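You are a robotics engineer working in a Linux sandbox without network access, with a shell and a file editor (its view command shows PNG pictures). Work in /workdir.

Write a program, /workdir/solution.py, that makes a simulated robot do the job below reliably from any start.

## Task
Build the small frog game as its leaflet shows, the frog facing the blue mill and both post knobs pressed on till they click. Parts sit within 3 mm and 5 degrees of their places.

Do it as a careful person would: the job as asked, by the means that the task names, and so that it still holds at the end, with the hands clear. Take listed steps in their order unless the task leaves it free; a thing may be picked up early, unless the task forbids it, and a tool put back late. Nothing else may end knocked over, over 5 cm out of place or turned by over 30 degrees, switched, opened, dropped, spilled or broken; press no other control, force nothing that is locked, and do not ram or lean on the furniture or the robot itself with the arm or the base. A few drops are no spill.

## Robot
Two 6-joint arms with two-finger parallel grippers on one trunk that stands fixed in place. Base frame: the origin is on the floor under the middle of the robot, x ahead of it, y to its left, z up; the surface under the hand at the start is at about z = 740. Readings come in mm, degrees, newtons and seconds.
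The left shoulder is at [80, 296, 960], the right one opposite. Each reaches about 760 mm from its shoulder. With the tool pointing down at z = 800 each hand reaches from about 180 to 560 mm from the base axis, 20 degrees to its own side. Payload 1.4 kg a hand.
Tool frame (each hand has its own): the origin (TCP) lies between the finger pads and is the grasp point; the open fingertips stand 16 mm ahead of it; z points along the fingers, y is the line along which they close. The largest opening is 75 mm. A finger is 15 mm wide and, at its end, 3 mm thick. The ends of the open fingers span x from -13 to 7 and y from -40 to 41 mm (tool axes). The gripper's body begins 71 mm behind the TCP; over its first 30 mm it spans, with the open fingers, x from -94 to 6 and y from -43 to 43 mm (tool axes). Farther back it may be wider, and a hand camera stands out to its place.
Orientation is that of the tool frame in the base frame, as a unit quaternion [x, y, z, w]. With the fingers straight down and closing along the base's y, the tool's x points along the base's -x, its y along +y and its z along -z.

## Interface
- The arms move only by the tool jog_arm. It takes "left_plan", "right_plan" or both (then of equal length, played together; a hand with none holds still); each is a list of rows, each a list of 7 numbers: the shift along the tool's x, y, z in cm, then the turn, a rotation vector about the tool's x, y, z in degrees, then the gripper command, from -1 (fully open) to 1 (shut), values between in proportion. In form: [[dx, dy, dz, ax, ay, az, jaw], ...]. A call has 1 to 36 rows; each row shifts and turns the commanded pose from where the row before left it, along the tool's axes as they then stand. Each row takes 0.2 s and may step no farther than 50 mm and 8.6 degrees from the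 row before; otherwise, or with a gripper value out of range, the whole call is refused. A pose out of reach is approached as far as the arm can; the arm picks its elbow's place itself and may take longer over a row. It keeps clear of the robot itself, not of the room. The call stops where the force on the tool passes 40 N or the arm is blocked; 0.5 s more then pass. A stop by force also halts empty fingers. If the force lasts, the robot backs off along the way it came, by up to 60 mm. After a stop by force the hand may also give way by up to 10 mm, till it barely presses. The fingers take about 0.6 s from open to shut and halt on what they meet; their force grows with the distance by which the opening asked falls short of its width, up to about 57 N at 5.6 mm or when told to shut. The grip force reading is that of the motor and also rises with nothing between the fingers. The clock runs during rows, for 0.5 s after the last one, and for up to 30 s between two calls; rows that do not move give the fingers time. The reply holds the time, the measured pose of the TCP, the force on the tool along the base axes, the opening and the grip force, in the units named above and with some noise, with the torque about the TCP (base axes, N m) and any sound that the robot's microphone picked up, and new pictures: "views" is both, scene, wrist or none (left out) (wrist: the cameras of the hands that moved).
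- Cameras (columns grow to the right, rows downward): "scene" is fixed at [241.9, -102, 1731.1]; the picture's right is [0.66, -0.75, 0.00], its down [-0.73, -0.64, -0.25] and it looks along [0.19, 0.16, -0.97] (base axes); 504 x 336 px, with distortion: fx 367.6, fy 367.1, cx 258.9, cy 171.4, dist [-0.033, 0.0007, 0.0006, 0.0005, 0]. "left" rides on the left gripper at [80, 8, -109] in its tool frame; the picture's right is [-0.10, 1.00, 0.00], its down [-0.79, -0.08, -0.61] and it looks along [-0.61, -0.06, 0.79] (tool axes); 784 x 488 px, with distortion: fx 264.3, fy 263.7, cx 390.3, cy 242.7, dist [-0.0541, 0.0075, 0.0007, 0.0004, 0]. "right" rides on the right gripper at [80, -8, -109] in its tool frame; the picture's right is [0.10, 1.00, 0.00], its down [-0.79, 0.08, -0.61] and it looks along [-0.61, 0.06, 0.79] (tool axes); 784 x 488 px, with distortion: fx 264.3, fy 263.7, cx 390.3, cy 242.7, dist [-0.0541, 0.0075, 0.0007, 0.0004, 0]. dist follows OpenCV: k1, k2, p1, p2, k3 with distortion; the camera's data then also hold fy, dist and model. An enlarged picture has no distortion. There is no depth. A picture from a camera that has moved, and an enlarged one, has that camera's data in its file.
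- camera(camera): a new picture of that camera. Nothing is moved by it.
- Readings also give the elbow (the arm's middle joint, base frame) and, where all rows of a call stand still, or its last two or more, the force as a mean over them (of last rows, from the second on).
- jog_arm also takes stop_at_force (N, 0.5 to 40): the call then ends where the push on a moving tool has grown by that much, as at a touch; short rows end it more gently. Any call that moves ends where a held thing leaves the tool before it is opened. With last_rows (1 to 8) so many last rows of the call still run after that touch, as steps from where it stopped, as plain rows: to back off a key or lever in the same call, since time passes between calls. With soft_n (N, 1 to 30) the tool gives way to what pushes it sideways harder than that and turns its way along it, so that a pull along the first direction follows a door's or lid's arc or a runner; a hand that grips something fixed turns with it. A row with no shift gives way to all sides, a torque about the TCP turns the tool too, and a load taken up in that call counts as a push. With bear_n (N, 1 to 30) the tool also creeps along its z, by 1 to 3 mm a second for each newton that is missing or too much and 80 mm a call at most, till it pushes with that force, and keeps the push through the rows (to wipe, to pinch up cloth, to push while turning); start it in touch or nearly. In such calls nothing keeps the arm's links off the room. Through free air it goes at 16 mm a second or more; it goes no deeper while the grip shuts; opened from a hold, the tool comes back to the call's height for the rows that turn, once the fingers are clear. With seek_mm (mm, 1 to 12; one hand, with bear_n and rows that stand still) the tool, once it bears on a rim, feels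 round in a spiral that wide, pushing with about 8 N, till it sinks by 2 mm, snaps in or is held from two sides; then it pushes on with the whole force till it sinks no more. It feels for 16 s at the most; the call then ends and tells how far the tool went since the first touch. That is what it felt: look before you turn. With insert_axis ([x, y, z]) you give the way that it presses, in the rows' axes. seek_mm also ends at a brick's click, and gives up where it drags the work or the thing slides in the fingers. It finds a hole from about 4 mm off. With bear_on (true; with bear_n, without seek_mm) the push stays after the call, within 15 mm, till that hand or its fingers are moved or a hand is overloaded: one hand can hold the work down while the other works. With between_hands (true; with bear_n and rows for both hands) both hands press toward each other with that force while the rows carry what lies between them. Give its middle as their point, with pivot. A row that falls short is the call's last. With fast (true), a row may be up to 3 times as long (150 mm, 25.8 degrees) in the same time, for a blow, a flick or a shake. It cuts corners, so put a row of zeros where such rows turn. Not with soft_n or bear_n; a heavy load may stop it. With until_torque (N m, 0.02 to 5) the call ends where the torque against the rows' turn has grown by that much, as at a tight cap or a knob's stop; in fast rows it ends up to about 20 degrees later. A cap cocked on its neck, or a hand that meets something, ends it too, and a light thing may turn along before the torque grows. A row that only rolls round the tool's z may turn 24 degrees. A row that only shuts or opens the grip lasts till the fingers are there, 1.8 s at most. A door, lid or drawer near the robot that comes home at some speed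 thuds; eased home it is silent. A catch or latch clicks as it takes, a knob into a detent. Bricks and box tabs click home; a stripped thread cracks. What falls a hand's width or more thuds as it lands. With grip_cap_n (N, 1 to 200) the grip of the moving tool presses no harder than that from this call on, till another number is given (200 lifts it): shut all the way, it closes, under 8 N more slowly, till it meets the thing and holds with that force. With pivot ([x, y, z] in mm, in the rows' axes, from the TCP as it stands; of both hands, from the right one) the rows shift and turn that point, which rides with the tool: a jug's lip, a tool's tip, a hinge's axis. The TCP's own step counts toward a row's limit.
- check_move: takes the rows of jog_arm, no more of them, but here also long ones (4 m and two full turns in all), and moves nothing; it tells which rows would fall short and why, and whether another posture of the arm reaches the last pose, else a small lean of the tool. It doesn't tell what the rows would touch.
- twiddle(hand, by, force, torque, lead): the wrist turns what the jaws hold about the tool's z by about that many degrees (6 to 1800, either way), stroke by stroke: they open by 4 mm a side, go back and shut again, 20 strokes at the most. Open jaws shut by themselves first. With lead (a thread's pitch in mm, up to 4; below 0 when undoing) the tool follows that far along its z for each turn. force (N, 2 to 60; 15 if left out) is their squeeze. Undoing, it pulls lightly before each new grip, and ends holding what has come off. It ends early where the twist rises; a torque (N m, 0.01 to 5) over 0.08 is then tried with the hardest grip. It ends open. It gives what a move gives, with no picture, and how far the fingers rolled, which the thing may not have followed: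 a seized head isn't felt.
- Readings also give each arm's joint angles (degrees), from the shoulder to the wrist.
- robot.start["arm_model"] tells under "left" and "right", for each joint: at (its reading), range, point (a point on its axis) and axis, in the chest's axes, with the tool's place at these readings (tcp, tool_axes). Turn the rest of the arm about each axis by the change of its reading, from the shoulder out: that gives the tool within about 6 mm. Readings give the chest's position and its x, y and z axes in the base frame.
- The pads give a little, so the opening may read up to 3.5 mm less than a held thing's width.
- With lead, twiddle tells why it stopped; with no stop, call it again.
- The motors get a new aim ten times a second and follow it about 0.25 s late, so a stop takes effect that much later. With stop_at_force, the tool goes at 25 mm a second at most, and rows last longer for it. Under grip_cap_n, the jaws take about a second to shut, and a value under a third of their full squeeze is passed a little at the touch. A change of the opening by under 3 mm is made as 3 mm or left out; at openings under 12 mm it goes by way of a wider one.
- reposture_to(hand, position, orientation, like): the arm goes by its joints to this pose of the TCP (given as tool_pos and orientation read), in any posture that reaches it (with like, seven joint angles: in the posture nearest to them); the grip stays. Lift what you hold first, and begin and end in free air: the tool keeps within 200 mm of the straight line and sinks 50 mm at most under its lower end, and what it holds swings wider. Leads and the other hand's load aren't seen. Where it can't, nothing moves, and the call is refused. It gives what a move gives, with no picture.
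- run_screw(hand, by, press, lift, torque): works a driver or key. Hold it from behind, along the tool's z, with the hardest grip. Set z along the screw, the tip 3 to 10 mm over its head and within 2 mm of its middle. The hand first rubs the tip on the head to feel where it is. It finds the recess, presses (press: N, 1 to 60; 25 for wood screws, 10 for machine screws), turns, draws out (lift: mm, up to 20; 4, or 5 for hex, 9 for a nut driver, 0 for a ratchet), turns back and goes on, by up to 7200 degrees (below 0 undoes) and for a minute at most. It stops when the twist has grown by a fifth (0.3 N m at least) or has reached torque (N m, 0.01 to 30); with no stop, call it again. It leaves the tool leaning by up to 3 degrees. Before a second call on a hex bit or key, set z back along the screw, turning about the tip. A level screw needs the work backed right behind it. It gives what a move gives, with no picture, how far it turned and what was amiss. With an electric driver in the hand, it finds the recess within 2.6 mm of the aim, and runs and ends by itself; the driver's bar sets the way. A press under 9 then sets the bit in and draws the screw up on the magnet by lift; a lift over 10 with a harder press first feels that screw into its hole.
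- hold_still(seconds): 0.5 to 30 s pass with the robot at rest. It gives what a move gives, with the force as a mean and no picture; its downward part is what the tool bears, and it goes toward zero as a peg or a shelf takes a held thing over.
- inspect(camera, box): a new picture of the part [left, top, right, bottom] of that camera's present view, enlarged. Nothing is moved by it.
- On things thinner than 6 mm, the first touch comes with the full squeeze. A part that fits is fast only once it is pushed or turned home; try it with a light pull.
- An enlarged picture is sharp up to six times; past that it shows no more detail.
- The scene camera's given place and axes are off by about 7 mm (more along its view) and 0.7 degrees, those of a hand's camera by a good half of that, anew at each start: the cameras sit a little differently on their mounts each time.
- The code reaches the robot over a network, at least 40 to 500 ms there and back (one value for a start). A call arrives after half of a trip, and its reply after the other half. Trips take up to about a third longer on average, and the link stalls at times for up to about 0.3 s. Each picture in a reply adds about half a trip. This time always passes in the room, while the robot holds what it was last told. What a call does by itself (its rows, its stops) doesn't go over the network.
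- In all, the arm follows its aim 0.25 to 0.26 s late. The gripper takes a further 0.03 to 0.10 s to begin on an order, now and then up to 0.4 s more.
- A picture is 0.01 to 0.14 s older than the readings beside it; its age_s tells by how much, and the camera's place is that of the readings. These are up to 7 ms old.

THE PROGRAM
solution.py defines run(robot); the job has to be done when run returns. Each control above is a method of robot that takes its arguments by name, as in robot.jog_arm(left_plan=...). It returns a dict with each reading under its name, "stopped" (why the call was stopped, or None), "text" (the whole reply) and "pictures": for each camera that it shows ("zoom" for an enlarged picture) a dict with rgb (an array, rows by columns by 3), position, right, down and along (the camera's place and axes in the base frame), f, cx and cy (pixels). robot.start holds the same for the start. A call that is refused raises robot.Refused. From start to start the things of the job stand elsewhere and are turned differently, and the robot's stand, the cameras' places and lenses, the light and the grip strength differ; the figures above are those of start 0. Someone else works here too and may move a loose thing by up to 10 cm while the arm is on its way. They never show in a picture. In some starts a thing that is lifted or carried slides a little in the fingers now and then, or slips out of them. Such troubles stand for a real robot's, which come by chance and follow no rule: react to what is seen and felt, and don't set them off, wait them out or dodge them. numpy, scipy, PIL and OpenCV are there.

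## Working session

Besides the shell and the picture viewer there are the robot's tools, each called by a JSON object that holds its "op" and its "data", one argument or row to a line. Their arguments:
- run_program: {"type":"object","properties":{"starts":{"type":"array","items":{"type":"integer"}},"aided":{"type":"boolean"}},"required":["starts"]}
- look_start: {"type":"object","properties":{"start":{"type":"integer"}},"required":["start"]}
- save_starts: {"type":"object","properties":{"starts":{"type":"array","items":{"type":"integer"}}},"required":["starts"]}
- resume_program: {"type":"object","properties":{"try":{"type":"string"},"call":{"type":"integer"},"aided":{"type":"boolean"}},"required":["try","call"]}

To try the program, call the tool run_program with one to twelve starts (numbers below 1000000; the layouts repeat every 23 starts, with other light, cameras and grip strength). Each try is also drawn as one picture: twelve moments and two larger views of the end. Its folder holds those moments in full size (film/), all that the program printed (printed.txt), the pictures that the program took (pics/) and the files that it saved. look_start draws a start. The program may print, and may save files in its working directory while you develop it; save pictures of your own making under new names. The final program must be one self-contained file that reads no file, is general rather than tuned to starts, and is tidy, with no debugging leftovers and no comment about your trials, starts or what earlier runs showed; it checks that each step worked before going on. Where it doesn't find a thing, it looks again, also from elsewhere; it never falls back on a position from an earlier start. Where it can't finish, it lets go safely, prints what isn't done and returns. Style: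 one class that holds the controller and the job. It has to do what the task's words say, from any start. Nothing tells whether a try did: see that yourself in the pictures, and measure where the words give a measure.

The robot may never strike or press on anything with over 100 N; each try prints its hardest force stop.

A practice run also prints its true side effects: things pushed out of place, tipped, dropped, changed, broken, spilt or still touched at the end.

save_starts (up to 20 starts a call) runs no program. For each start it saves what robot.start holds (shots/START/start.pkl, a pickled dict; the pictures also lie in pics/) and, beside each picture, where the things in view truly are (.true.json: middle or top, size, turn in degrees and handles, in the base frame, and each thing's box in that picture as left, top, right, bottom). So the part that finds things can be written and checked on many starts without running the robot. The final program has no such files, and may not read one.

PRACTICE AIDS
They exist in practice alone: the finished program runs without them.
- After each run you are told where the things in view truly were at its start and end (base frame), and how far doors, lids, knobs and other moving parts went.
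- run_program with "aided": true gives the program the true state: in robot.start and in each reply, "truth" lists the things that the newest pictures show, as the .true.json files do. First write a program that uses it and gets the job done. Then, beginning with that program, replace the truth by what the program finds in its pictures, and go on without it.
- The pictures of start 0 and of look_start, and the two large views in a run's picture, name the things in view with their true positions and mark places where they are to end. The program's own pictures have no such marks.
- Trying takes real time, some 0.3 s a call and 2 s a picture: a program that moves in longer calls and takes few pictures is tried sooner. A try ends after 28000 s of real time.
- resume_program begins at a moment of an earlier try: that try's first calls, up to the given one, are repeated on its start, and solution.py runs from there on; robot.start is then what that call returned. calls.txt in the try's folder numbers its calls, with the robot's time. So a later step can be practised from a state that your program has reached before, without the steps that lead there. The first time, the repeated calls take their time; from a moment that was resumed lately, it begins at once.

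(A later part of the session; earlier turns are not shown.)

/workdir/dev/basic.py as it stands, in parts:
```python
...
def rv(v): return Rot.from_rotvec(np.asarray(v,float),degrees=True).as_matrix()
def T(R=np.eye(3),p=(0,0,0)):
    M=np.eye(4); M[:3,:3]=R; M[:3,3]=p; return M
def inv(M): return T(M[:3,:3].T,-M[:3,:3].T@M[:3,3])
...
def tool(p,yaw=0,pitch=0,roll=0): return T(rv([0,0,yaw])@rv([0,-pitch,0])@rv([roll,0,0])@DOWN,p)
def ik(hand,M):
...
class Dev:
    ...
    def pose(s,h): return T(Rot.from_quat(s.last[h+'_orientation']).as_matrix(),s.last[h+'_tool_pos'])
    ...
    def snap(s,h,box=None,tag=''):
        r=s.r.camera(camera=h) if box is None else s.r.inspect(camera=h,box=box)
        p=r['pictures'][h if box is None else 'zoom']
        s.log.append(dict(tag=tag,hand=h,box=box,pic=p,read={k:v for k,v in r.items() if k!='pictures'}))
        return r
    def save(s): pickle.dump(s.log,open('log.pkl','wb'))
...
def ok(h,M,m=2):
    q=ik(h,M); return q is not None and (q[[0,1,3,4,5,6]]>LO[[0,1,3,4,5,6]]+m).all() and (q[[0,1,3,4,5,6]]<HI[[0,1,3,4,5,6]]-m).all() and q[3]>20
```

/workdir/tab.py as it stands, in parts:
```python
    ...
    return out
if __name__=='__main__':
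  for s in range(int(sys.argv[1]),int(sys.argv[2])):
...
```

View /workdir/runs/005_start13/film.png

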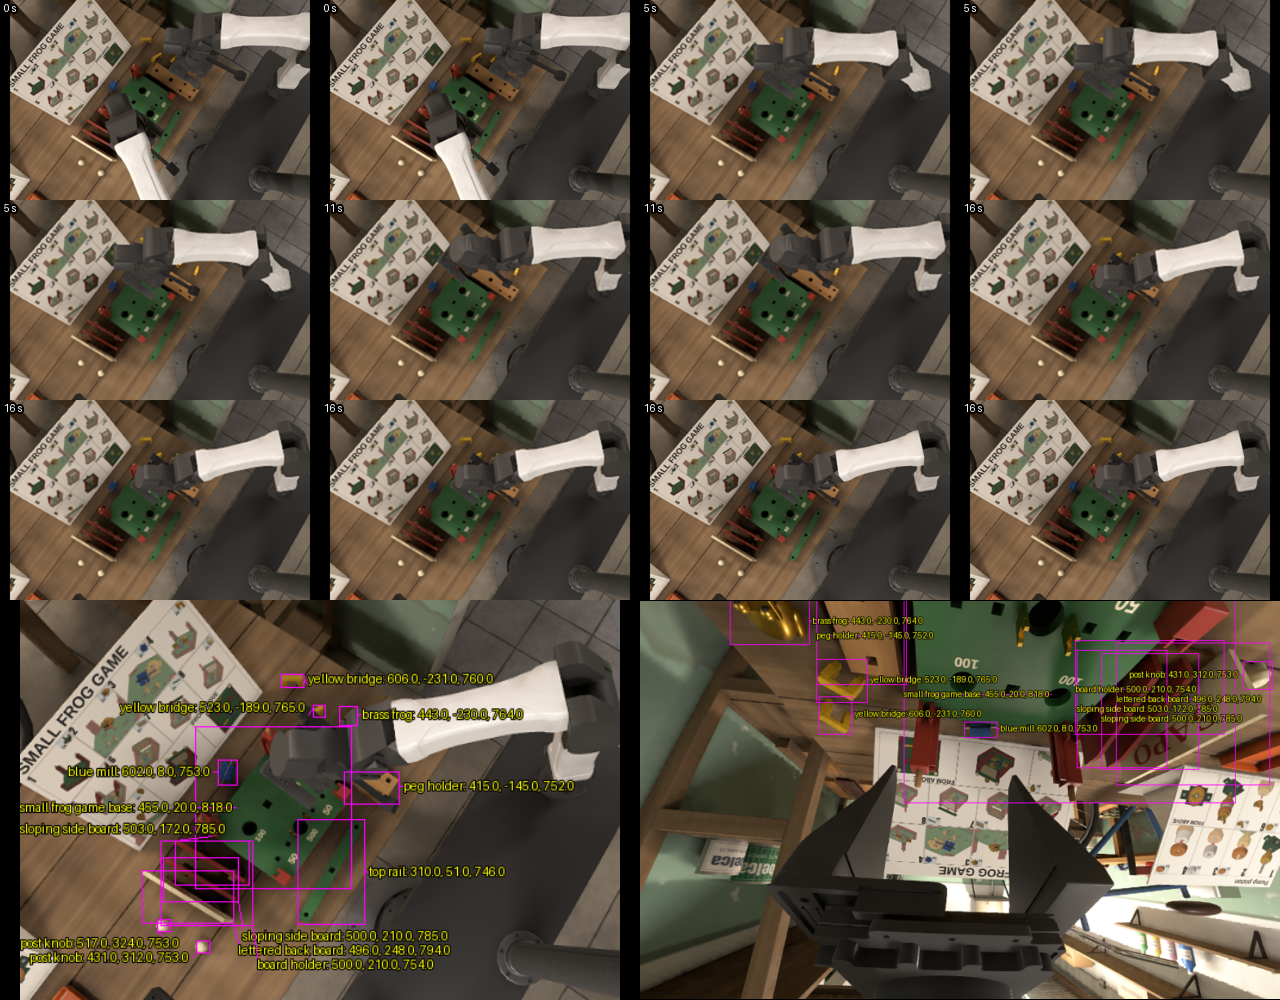

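```bash
cd /workdir; cat >> dev/basic.py <<'E'
def fk(hand,q):
    s=1 if hand=='left' else -1
    a=np.radians([q[1],q[1]+q[3]-13.77,q[1]+q[3]+q[4],s*(q[5]-90),s*q[6]])
    d=lambda t:np.array([np.sin(t),0,np.cos(t)])
    u=d(a[2]); n=np.array([-u[2],0,u[0]]); z=u*np.cos(a[3])+np.array([0,1,0])*np.sin(a[3])
    x=-n*np.cos(a[4])-np.cross(n,z)*np.sin(a[4])
    W=np.array([20,0,0])+264*d(a[0])+252.3*d(a[1])+74*u
    Rz=rv([0,0,-s*q[0]])
    return T(Rz@np.c_[x,np.cross(z,x),z],Rz@(W+166.3*z+44*x)+[60,300*s,960])
def camT(h):
    s=1 if h=='left' else -1
    R=np.c_[[-.0978*s,.9952,0],[-.7877,-.0774*s,-.6112],[-.6083,-.0598*s,.7915]]
    U,_,V=np.linalg.svd(R); return T(U@V,[80,8*s,-109])
def jrows(s,h,G,jaw=None):
    q0=ik(h,s.cmd[h]); q1=ik(h,G); n=int(max(1,np.abs(q1-q0).max()/5)); out=[]
    for i in range(1,n+1): out+=s.rows(h,fk(h,q0+(q1-q0)*i/n),45,8,jaw)
    return out
def play(s,h,rows,**k):
    while rows:
        s.last=s.r.jog_arm(**{h+'_plan':rows[:36]},**k); rows=rows[36:]
        if s.last['stopped']: print('STOP',s.last['stopped'])
def above(h,M,z=960):
    q=ik(h,M)
    while fk(h,q)[2,3]<z:
        up=T(p=[0,0,10])@fk(h,q)
        if ok(h,up): q=ik(h,up)
        else: q=q-[0,1.5,0,0,0,0,0]
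    return fk(h,q)
def travel(s,h,G):
    rows=[]
    for M in (above(h,s.cmd[h]),above(h,G),G): rows+=jrows(s,h,M)
    play(s,h,rows); P=s.pose(h); print(h,'err',P[:3,3]-G[:3,3],Rot.from_matrix(P[:3,:3]@G[:3,:3].T).as_rotvec(degrees=True),ik(h,G))
def viewpose(h,P,az,el,D,zmin,rng=np.random.default_rng(0)):
    v=-np.array([np.cos(np.radians(el))*np.cos(np.radians(az)),np.cos(np.radians(el))*np.sin(np.radians(az)),np.sin(np.radians(el))])
    best=None; Ci=inv(camT(h))
    for extra in (0,20,40,60,90,130):
      c=np.array(P)-(D+extra)*v
      for i in range(1500):
        ray=np.array([rng.uniform(-.6,.6),rng.uniform(-.6,-.25),1]); ray/=np.linalg.norm(ray)
        R=rv(v*rng.uniform(0,360))@Rot.align_vectors([v],[ray])[0].as_matrix()
        M=T(R,c)@Ci
        pts=(M@np.array([[0,41,16,1],[0,-41,16,1],[-94,43,-71,1],[-94,-43,-71,1],[95,0,-100,1],[-44,0,-200,1]]).T).T
        if pts[:,2].min()<zmin or not ok(h,M,4) or (pts[:,0]-.6*(pts[:,2]-740)).max()>640: continue
        cost=abs(ray[0])+abs(ray[1])+.5*(1+M[2,2])
        if best is None or cost<best[0]: best=(cost,M)
      if best: return best[1]
def shoot(s,h,P,az,el,D,zmin,size,tag,tiles=1):
    M=viewpose(h,P,az,el,D,zmin)
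    if M is None: print('no view',tag,az,el); return
    travel(s,h,M); r=s.snap(h,tag=tag); p=r['pictures'][h]
    c=np.c_[p['right'],p['down'],p['along']].T@(np.array(P)-p['position']); u=p['f']*c[:2]/c[2]+[p['cx'],p['cy']]
    w=max(131,size*264/c[2]*1.6); w=min(w,480)
    for i in range(tiles):
      for j in range(tiles):
        hw=np.array([w,w*488/784])/2; cc=u+(np.array([i,j])-(tiles-1)/2)*hw*1.9; cc=np.clip(cc,hw,[784,488]-hw)
        s.snap(h,[int(x) for x in [*(cc-hw),*(cc+hw)]],tag)
E
cat > dev/e1.py <<'E'
def run(robot):
    d=Dev(robot)
    travel(d,'left',tool([300,420,1000]))
    h='right'; B=[455,-130,810]
    shoot(d,h,B,180,88,240,915,130,'base',2)
    shoot(d,h,B,180,50,260,915,130,'base',2)
    shoot(d,h,B,-110,45,260,915,130,'base',2)
    shoot(d,h,B,120,50,260,915,130,'base',2)
    shoot(d,h,B,180,25,300,830,130,'base',2)
    shoot(d,h,B,-90,25,300,830,130,'base',2)
    shoot(d,h,[740,-130,860],180,35,300,930,220,'leaf',2)
    for az,el in ((-41,60),(-131,35),(139,35),(-90,88)):
        shoot(d,h,[444,-407,764],az,el,170,810,60,'frog')
    for az,el in ((-163,35),(-73,45),(-90,88)):
        shoot(d,h,[574,-336,753],az,el,170,810,60,'mill')
        shoot(d,h,[558,-405,766],az-20,el,170,810,60,'sun')
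    d.save()
E
cat dev/basic.py dev/e1.py > solution.py; python3 -c "
exec(open('dev/basic.py').read())
q=np.array([30,20,0,80,60,70,50.]);print(ik('left',fk('left',q)),ik('right',fk('right',q)))
"
```

```text
[30. 20.  0. 80. 60. 70. 50.] [30. 20.  0. 80. 60. 70. 50.]
```

{"op": "run_program", "data": {
  "starts": [22],
  "aided": true
}}

```text
start 22: the program ran to its end; ended at 107 s after 75 calls; force stops 0; side effects: none; picture: runs/006_start22/film.png
truly, at the start (base frame, mm): small frog game base middle [455.0, -130.0, 818.0], turned -90.0 degrees; brass frog middle [444.0, -407.0, 764.0], turned -41.0 degrees; blue mill middle [574.0, -336.0, 753.0], turned 107.0 degrees; yellow bridge middle [329.0, -190.0, 746.0], turned 70.0 degrees; sloping side board middle [368.0, 22.0, 785.0], turned 9.0 degrees; yellow bridge middle [581.0, -228.0, 760.0], turned 76.0 degrees; sloping side board middle [362.0, 60.0, 785.0], turned 9.0 degrees; lettered back board middle [357.0, 98.0, 794.0], turned 9.0 degrees; top rail middle [293.0, -133.0, 746.0], turned -96.0 degrees; yellow sun middle [558.0, -405.0, 766.0], turned 65.0 degrees; post knob middle [530.0, 145.0, 753.0], turned 156.0 degrees; post knob middle [590.0, -48.0, 753.0], turned 11.0 degrees; board holder middle [362.0, 60.0, 754.0], turned 9.0 degrees; peg holder middle [415.0, -310.0, 752.0], turned -90.0 degrees
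truly, at the end (base frame, mm): small frog game base middle [455.0, -130.0, 818.0], turned -90.0 degrees; brass frog middle [444.0, -407.0, 764.0], turned -41.0 degrees; blue mill middle [574.0, -336.0, 753.0], turned 107.0 degrees; yellow bridge middle [329.0, -190.0, 746.0], turned 70.0 degrees; sloping side board middle [368.0, 22.0, 785.0], turned 9.0 degrees; yellow bridge middle [581.0, -228.0, 760.0], turned 76.0 degrees; sloping side board middle [362.0, 60.0, 785.0], turned 9.0 degrees; lettered back board middle [357.0, 98.0, 794.0], turned 9.0 degrees; top rail middle [293.0, -133.0, 746.0], turned -96.0 degrees; yellow sun middle [558.0, -405.0, 766.0], turned 65.0 degrees; post knob middle [530.0, 145.0, 753.0], turned 156.0 degrees; post knob middle [590.0, -48.0, 753.0], turned 11.0 degrees; peg holder middle [415.0, -310.0, 752.0], turned -90.0 degrees; brass follower middle [340.0, 450.0, 745.0], turned -90.0 degrees; piston wing nut middle [430.0, 420.0, 751.0], turned -90.0 degrees; piston spacer middle [340.0, 550.0, 752.0], turned -90.0 degrees
left err [ 0.8  1.5 -2.5] [0.23 0.46 0.34] [-22.91   7.99   0.    91.49  80.52  90.   -22.91]
right err [1.48 0.86 6.37] [-0.22 -1.02  0.47] [ 6.08 36.57  0.   68.87 75.78 82.7  82.29]
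right err [0.07 0.51 0.58] [ 0.48  0.19 -0.17] [ 27.93  16.46   0.    95.5   50.67 101.6   30.55]
right err [1.54 0.52 4.78] [-0.21 -0.43 -0.28] [ 13.6   14.52   0.    99.45  50.58  68.52 -57.93]
right err [0.02 0.34 3.35] [ 0.54 -0.04  0.31] [ 32.58  33.31   0.    70.96  73.44 109.67  97.33]
right err [1.79 3.27 3.58] [ 0.62 -0.03 -0.23] [ 52.55   0.13   0.   127.93  27.07 126.34  26.99]
right err [-0.54 -0.82  4.7 ] [-0.41 -0.34  0.06] [ -6.59  44.92   0.    63.2   82.76  49.27 -78.49]
right err [ 0.03 -1.47 -4.69] [0.09 0.65 0.39] [ 6.72 35.83  0.   73.47 26.87 75.42 63.19]
right err [ 2.7  -0.29  3.69] [-0.2  -0.78 -0.04] [  -8.49   44.26    0.     76.22   69.68   74.88 -110.13]
right err [ 1.47 -2.47  4.77] [-0.8  -0.69  0.14] [-27.13  26.82   0.   109.89  30.43  50.69 -68.66]
right err [ 1.7  -0.89  6.11] [ 0.17 -0.51  0.15] [ -9.46  17.38   0.   127.98  -0.65 107.47  27.38]
right err [ 0.95 -1.12  5.97] [-0.14 -0.83 -0.28] [ -0.49  55.05   0.    64.35  72.48 103.24 -49.78]
right err [ 3.56 -0.18  6.46] [-0.52 -0.68  0.2 ] [ -5.59  33.83   0.   105.94  -2.72  76.25 -22.3 ]
right err [ 3.5  -0.09  8.02] [-0.11 -0.79  0.59] [-12.78  32.99   0.   103.69   2.03  83.92  -6.55]
right err [ 1.38 -3.63  4.76] [-0.32 -0.45 -0.49] [ -11.35   53.25    0.     65.71   47.52   44.82 -109.4 ]
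right err [1.39 0.66 5.39] [ 0.01 -0.88  0.16] [ -16.47   64.3     0.     40.84   80.7    62.33 -106.86]
right err [ 9.83  3.03 28.55] [ 0.89 -2.75  0.32] [ 10.52  62.12   0.    50.18  69.24 110.87 -84.84]
right err [ 2.25 -1.51  4.75] [-0.76 -0.51  0.59] [-27.38  46.03   0.    80.6   48.21  72.56 112.77]
```

```bash
cd /workdir; ls runs/006_start22 | head; cat > dev/mont.py <<'E'
import sys,pickle,numpy as np,cv2
def mont(ims,out,cols=2,scale=1.0,labels=None,gamma=0.8):
    H=max(i.shape[0] for i in ims); W=max(i.shape[1] for i in ims); rows=(len(ims)+cols-1)//cols
    M=np.zeros((rows*H,cols*W,3),np.uint8)
    for k,im in enumerate(ims):
        im=np.ascontiguousarray((255*(im/255.)**gamma).astype(np.uint8))
        if labels: cv2.putText(im,str(labels[k]),(4,22),0,.7,(255,0,255),2)
        M[k//cols*H:k//cols*H+im.shape[0],k%cols*W:k%cols*W+im.shape[1]]=im
    if scale!=1: M=cv2.resize(M,None,fx=scale,fy=scale,interpolation=cv2.INTER_AREA if scale<1 else cv2.INTER_CUBIC)
    cv2.imwrite(out,M[:,:,::-1])
if __name__=='__main__':
    L=pickle.load(open(sys.argv[1],'rb')); idx=eval(sys.argv[2]); 
    mont([L[i]['pic']['rgb'] for i in idx],sys.argv[3],int(sys.argv[4]) if len(sys.argv)>4 else 2,float(sys.argv[5]) if len(sys.argv)>5 else 1,list(idx))
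E
python3 -c "
import pickle
L=pickle.load(open('runs/006_start22/log.pkl','rb'))
print([(i,l['tag'],l['box'] is not None) for i,l in enumerate(L)], L[1]['pic']['rgb'].shape)"
python3 dev/mont.py runs/006_start22/log.pkl "[1,3,2,4]" pics/a.png; python3 dev/mont.py runs/006_start22/log.pkl "[0,5,10,15,20,25]" pics/b.png
```

```text
calls.txt
film
film.png
log.pkl
pics
printed.txt
solution.py
[(0, 'base', False), (1, 'base', True), (2, 'base', True), (3, 'base', True), (4, 'base', True), (5, 'base', False), (6, 'base', True), (7, 'base', True), (8, 'base', True), (9, 'base', True), (10, 'base', False), (11, 'base', True), (12, 'base', True), (13, 'base', True), (14, 'base', True), (15, 'base', False), (16, 'base', True), (17, 'base', True), (18, 'base', True), (19, 'base', True), (20, 'base', False), (21, 'base', True), (22, 'base', True), (23, 'base', True), (24, 'base', True), (25, 'base', False), (26, 'base', True), (27, 'base', True), (28, 'base', True), (29, 'base', True), (30, 'leaf', False), (31, 'leaf', True), (32, 'leaf', True), (33, 'leaf', True), (34, 'leaf', True), (35, 'frog', False), (36, 'frog', True), (37, 'frog', False), (38, 'frog', True), (39, 'frog', False), (40, 'frog', True), (41, 'frog', False), (42, 'frog', True), (43, 'mill', False), (44, 'mill', True), (45, 'sun', False), (46, 'sun', True), (47, 'mill', False), (48, 'mill', True), (49, 'sun', False), (50, 'sun', True), (51, 'mill', False), (52, 'mill', True), (53, 'sun', False), (54, 'sun', True)] (488, 784, 3)
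```

View /workdir/pics/b.png

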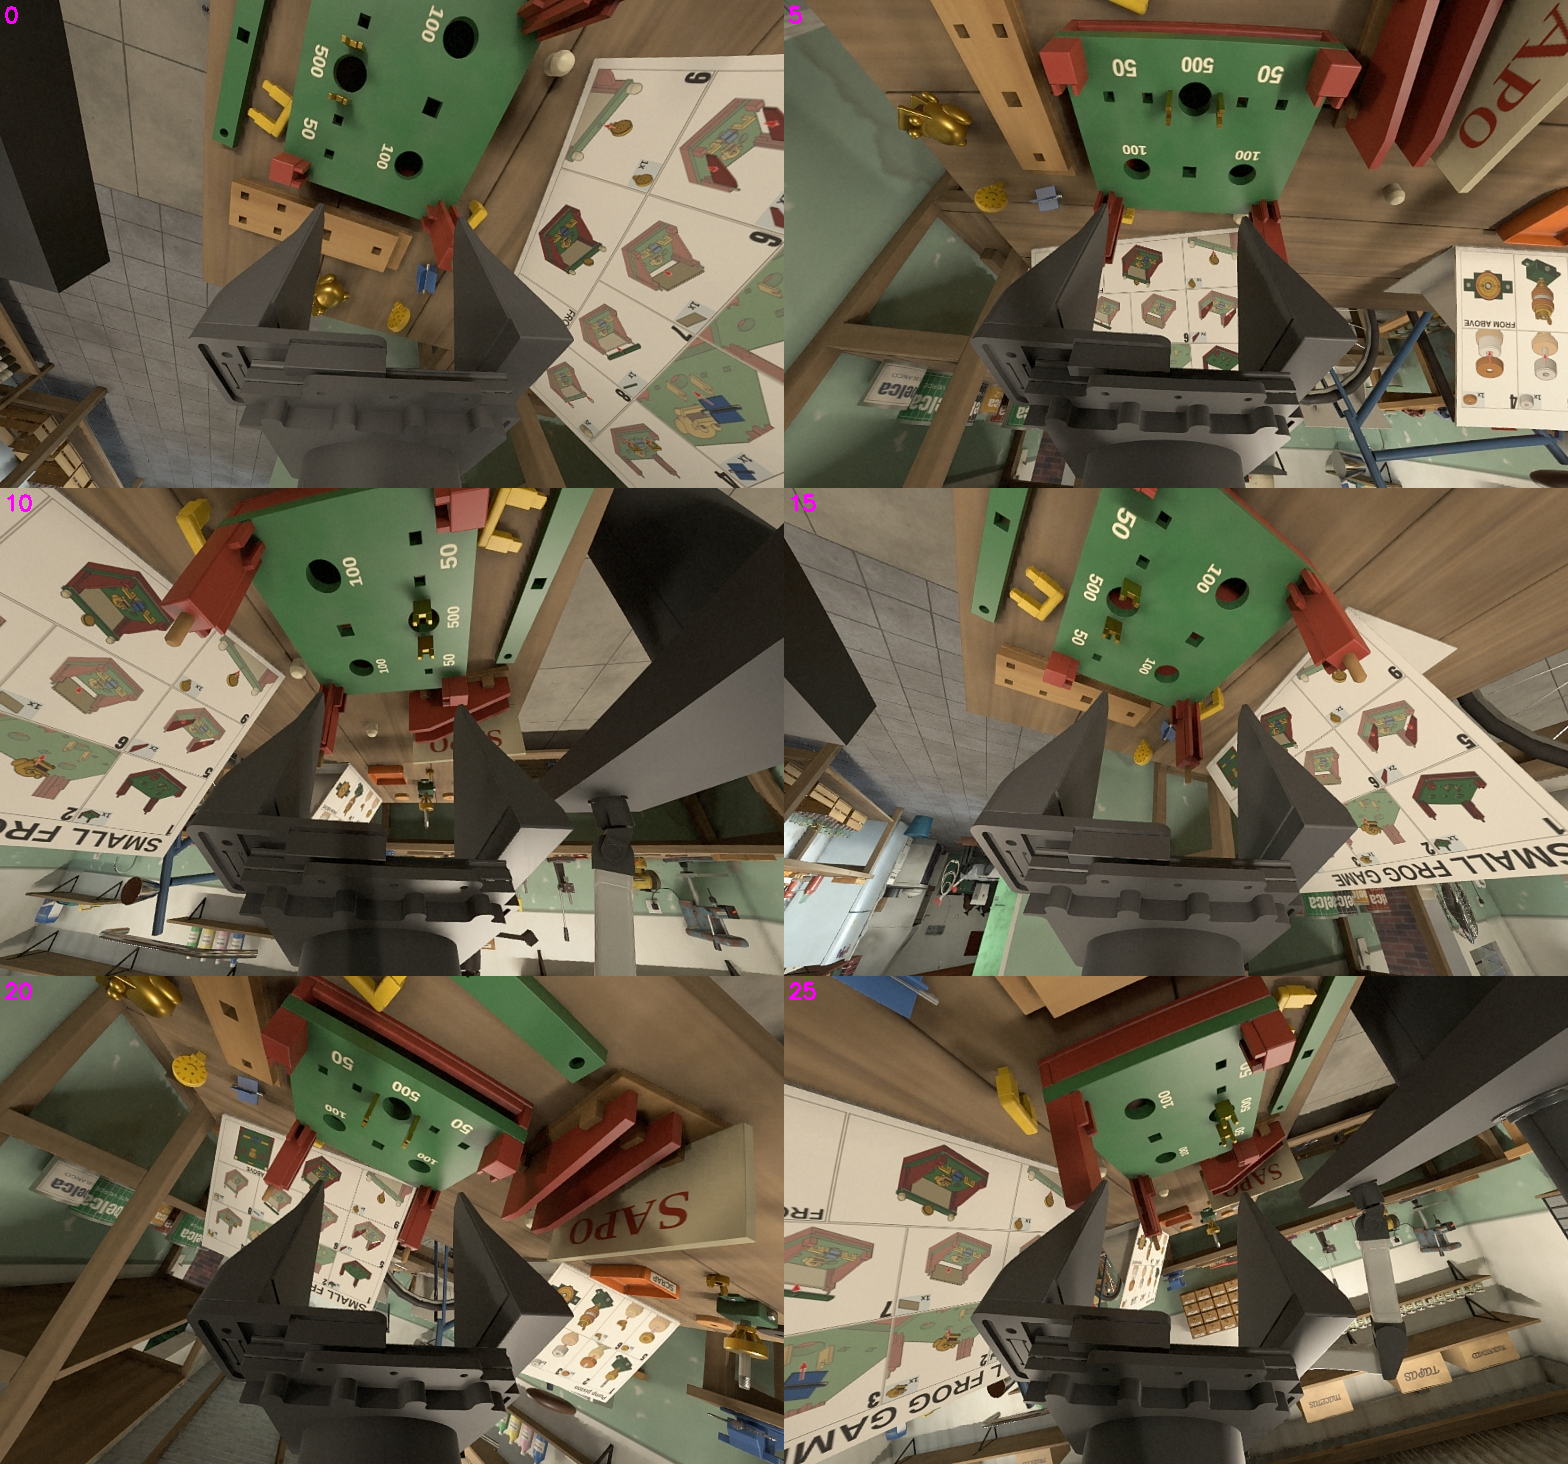

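View /workdir/pics/a.png

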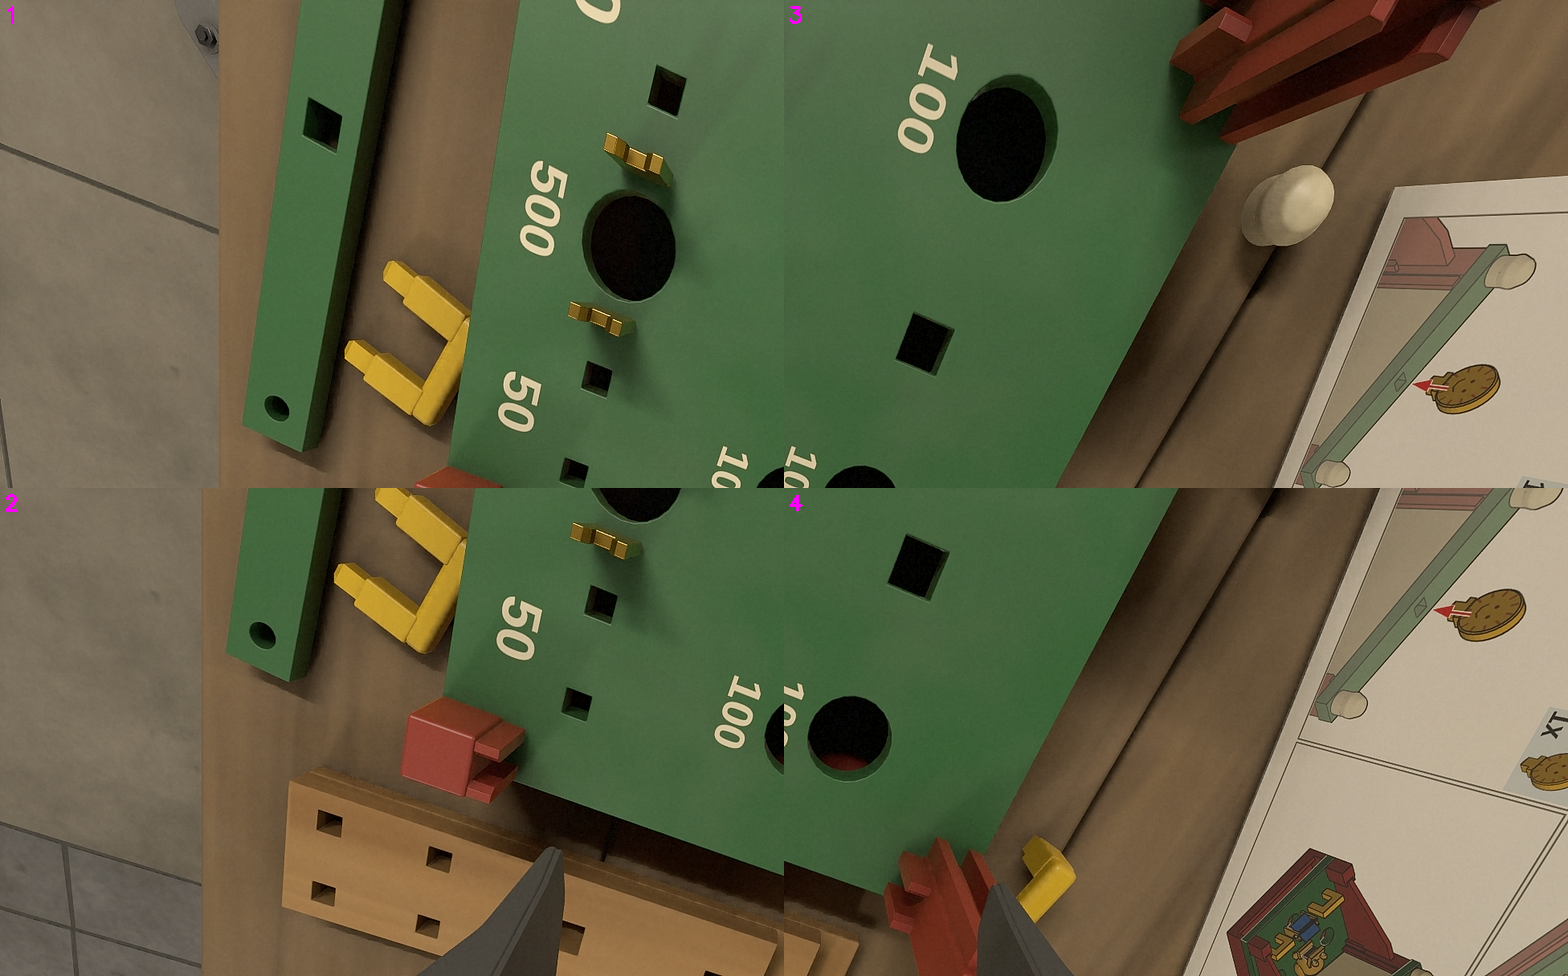

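```bash
cd /workdir; python3 dev/mont.py runs/006_start22/log.pkl "[36,38,40,42]" pics/a.png; python3 dev/mont.py runs/006_start22/log.pkl "[44,46,48,50,52,54]" pics/b.png;  python3 dev/mont.py runs/006_start22/log.pkl "[31,33,32,34]" pics/c.png
```

```text
(no output)
```

View /workdir/pics/a.png

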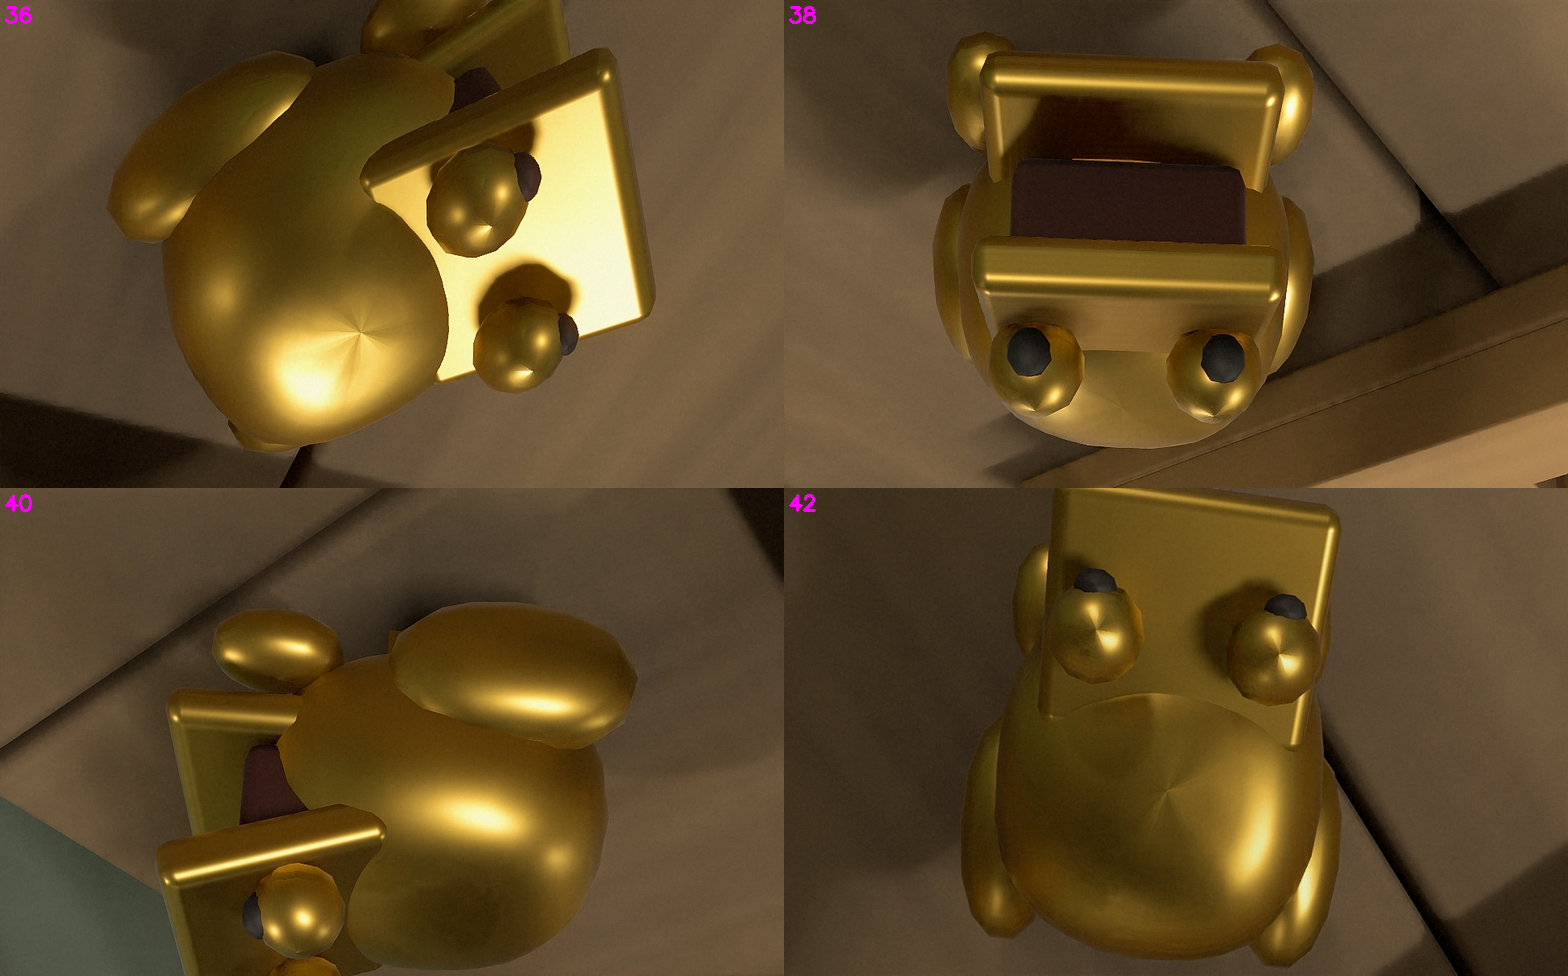

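View /workdir/pics/b.png

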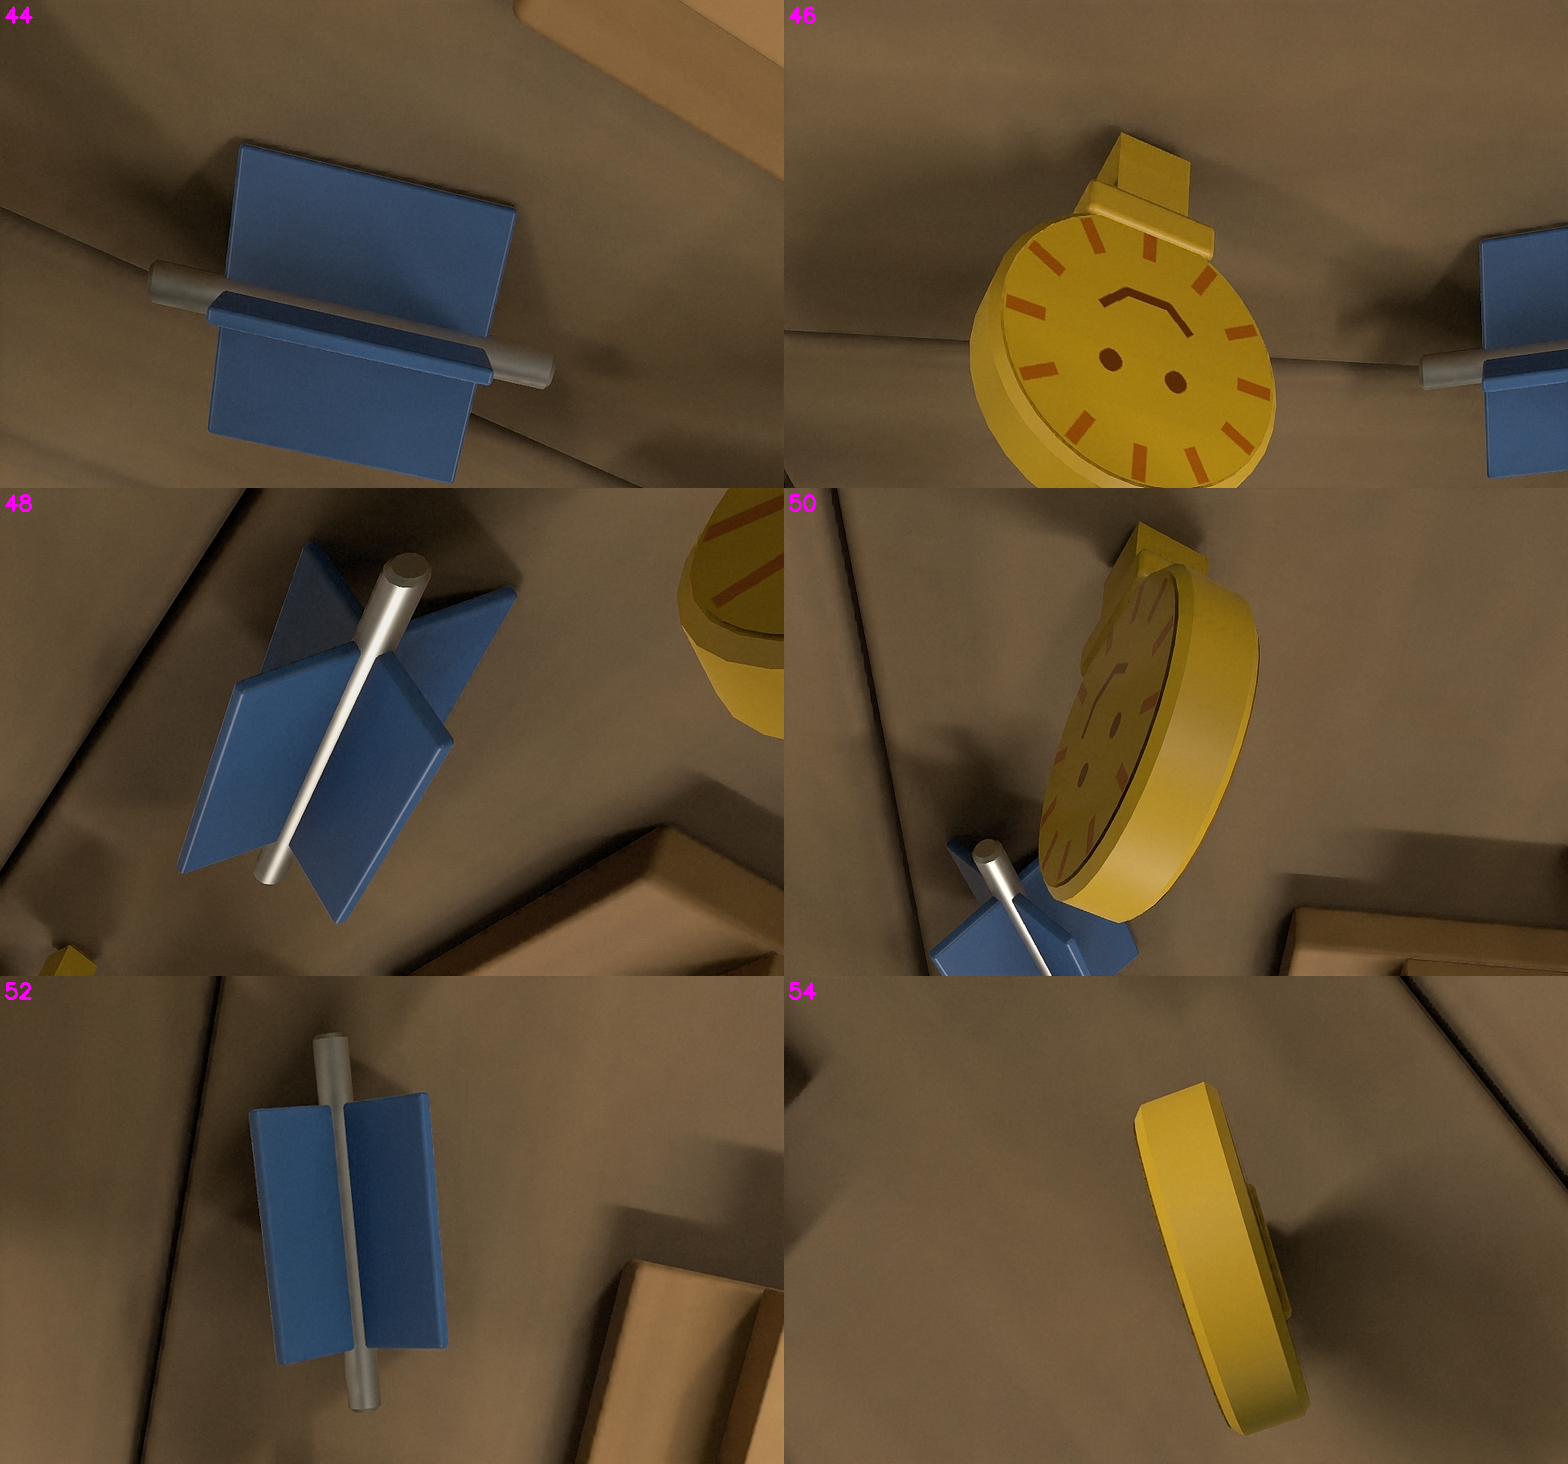

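View /workdir/pics/c.png

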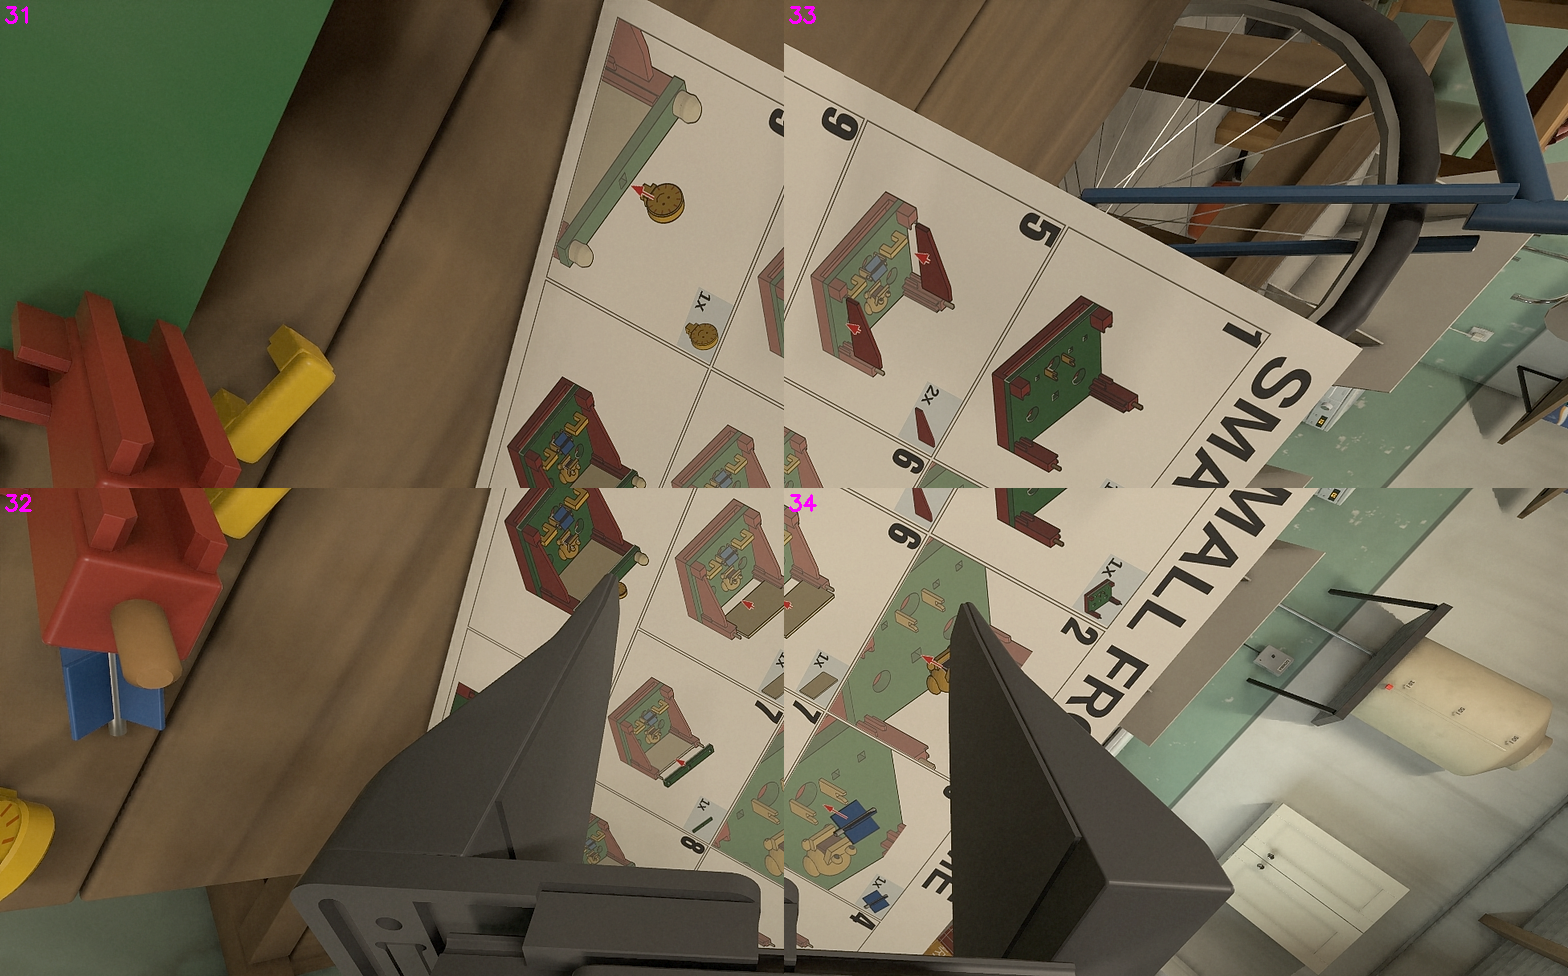

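```bash
cd /workdir; python3 -c "
import sys; sys.path.insert(0,'dev')
from mont import *
ims=[pickle.load(open(f'shots/{s}/start.pkl','rb'))['pictures']['right']['rgb'][40:330,160:640] for s in range(0,40,2)]
mont(ims,'pics/a.png',4,0.8,list(range(0,40,2)),1.0)
"
cat > dev/e1.py <<'E'
def run(robot):
    d=Dev(robot)
    travel(d,'left',tool([300,420,1000]))
    h='right'
    for az,el in ((-114,15),(-204,12),(-24,15),(-160,40)):
        shoot(d,h,[280+0,-380,764],az+24,el,170,770,70,'frog')
    for az,el in ((-164,20),(-74,30),(-120,50),(-90,85)):
        shoot(d,h,[266,-296,760],az,el,170,800,60,'bridge')
    for az,el in ((-134,15),(136,15)):
        shoot(d,h,[390,-406,766],az,el,170,800,60,'sun')
    for az,el in ((180,80),(180,40),(-100,40)):
        shoot(d,h,[303,-130,750],az,el,200,910,90,'rail',2)
    B=[451,-151,800]
    for P,az,el in (([551,-236,880],150,35),([551,-236,880],110,60),([351,-236,880],40,50),([351,-236,880],-150,25),([351,-66,800],-70,40),([451,-100,800],170,35),([451,-100,800],100,50)):
        shoot(d,h,P,az,el,170,915,60,'det')
    travel(d,'right',tool([300,-420,1000]))
    h='left'
    for az,el in ((90,10),(120,40),(100,80)):
        shoot(d,h,[378,205,753],az,el,150,790,40,'knob')
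    for az,el in ((74,20),(164,25),(120,45),(164,85),(-130,45)):
        shoot(d,h,[483,80,790],az,el,240,860 if az>0 else 915,100,'boards',2)
    shoot(d,h,[740,-130,860],160,35,300,930,130,'leaf',3)
    d.save()
E
cat dev/basic.py dev/e1.py > solution.py
```

```text
(no output)
```

{"op": "run_program", "data": {
  "starts": [10],
  "aided": true
}}

```text
start 10: the program ran to its end; ended at 109 s after 116 calls; force stops 0; side effects: none; picture: runs/007_start10/film.png
truly, at the start (base frame, mm): small frog game base middle [451.0, -151.0, 818.0], turned 180.0 degrees; brass frog middle [280.0, -380.0, 764.0], turned 0.0 degrees; blue mill middle [607.0, -268.0, 753.0], turned -114.0 degrees; yellow bridge middle [550.0, -356.0, 760.0], turned -119.0 degrees; sloping side board middle [472.0, 44.0, 785.0], turned -16.0 degrees; yellow bridge middle [266.0, -296.0, 760.0], turned -74.0 degrees; sloping side board middle [483.0, 80.0, 785.0], turned -16.0 degrees; lettered back board middle [493.0, 117.0, 794.0], turned -16.0 degrees; top rail middle [303.0, -130.0, 746.0], turned -92.0 degrees; yellow sun middle [390.0, -406.0, 766.0], turned -134.0 degrees; post knob middle [342.0, 60.0, 753.0], turned 132.0 degrees; post knob middle [378.0, 205.0, 753.0], turned -3.0 degrees; peg holder middle [432.0, -303.0, 752.0], turned -91.0 degrees; board holder middle [483.0, 80.0, 754.0], turned -16.0 degrees
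truly, at the end (base frame, mm): small frog game base middle [451.0, -151.0, 818.0], turned 180.0 degrees; brass frog middle [280.0, -380.0, 764.0], turned 0.0 degrees; blue mill middle [607.0, -268.0, 753.0], turned -114.0 degrees; yellow bridge middle [550.0, -356.0, 760.0], turned -119.0 degrees; sloping side board middle [472.0, 44.0, 785.0], turned -16.0 degrees; yellow bridge middle [266.0, -296.0, 760.0], turned -74.0 degrees; sloping side board middle [483.0, 80.0, 785.0], turned -16.0 degrees; lettered back board middle [493.0, 117.0, 794.0], turned -16.0 degrees; top rail middle [303.0, -130.0, 746.0], turned -92.0 degrees; yellow sun middle [390.0, -406.0, 766.0], turned -134.0 degrees; post knob middle [342.0, 60.0, 753.0], turned 132.0 degrees; post knob middle [378.0, 205.0, 753.0], turned -3.0 degrees; frog game leaflet middle [753.0, -165.0, 873.0], turned -88.0 degrees; board holder middle [483.0, 80.0, 754.0], turned -16.0 degrees; peg holder middle [432.0, -303.0, 752.0], turned -91.0 degrees
 204.47] [  5.35 -10.39 -56.35] [ -16.39   32.68    0.    111.55   77.26   57.2  -112.91]
right err [-25.64  -1.9  222.51] [ 36.94  -6.7  -18.86] [ -1.73  -7.18   0.   150.8   24.27  72.78 -56.5 ]
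right err [  7.7  -52.7  223.73] [ 62.36   4.04 -69.3 ] [ 34.09  -4.57   0.   150.06  34.01  92.61 -75.24]
right err [-146.4   161.2   206.28] [-20.67  -4.06  12.49] [-47.59  46.22   0.    94.    61.33  21.8  -73.21]
right err [-106.56   79.68  216.28] [-0.37  5.33 91.19] [ -4.25   2.64   0.   170.36 -49.09 117.86  38.61]
right err [ -83.76 -158.8   157.94] [ 37.72 -39.75  25.42] [31.58 21.28  0.   90.48 67.   91.98 25.39]
right err [  69.93 -154.62  162.63] [25.73 -6.2  36.47] [ 74.58 -19.18   0.   135.15  53.26 127.03  67.68]
right err [-47.47 -20.46 156.98] [ 12.92  -4.77 -28.07] [ -8.17  -3.42   0.   122.34  61.85  48.01 -69.06]
right err [-294.49  -53.75  162.17] [ 19.54 -19.37  65.59] [ 13.26  33.01   0.    75.75  44.58 110.35  37.61]
right err [-307.3   -21.22  154.78] [ -4.86 -48.81 106.21] [  4.24  49.6    0.    42.48  79.11 101.01  84.15]
right err [-153.32    0.95  159.88] [ -0.63 -52.04 136.63] [  5.82  23.48   0.    85.86  81.88 106.6  113.67]
right err [-85.17 -20.44 161.3 ] [17.62  1.84 16.89] [  2.29 -26.28   0.   144.3   18.62  73.84 -13.5 ]
right err [-116.55 -141.34  163.3 ] [ 17.51   5.45 -67.74] [ 17.04  24.01   0.    88.5   75.14  51.03 -89.32]
right err [-121.73 -197.44  164.77] [23.08  0.65 47.58] [ 47.68   8.51   0.   113.3   29.22 129.19  43.56]
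right err [-241.64 -240.19  161.08] [  2.43 -30.    94.13] [ 35.89  52.91   0.    37.16  83.3  117.59  98.46]
right err [-45.9 147.6 100.8] [ 34.02 -44.15  29.55] [-22.91   7.99   0.    91.49  80.52  90.   -22.91]
no view knob 90 10
left err [2.29 1.07 3.43] [ 0.06 -0.58  0.27] [ 11.97  14.13   0.   135.55   5.71  64.13 -44.57]
left err [ 1.78 -0.79  5.81] [-0.61 -0.63  0.13] [ 28.38  35.38   0.    97.79  47.54  89.52 -43.52]
left err [1.04 0.14 6.51] [ 0.27 -1.08 -0.14] [   0.75   51.66    0.     61.38   79.13   37.26 -113.49]
left err [0.75 0.52 5.23] [-0.11 -0.31  0.  ] [ 32.68   4.99   0.   135.5   -8.5  102.07  18.57]
left err [1.14 0.44 5.38] [-0.34 -0.77  0.25] [ 25.73  22.92   0.    99.    36.1   82.14 -42.51]
left err [-0.23  0.92  5.44] [ 0.13 -0.9  -0.19] [10.93 47.32  0.   63.49 69.73 66.93 80.9 ]
left err [-1.9   0.3  -3.96] [0.48 0.95 0.1 ] [ 41.83  44.18   0.    55.44  77.71 126.6   95.12]
left err [-2.02 -1.06  7.71] [-0.19 -0.33  0.1 ] [25.19 62.38  0.   27.41 41.76 82.07 71.53]
```

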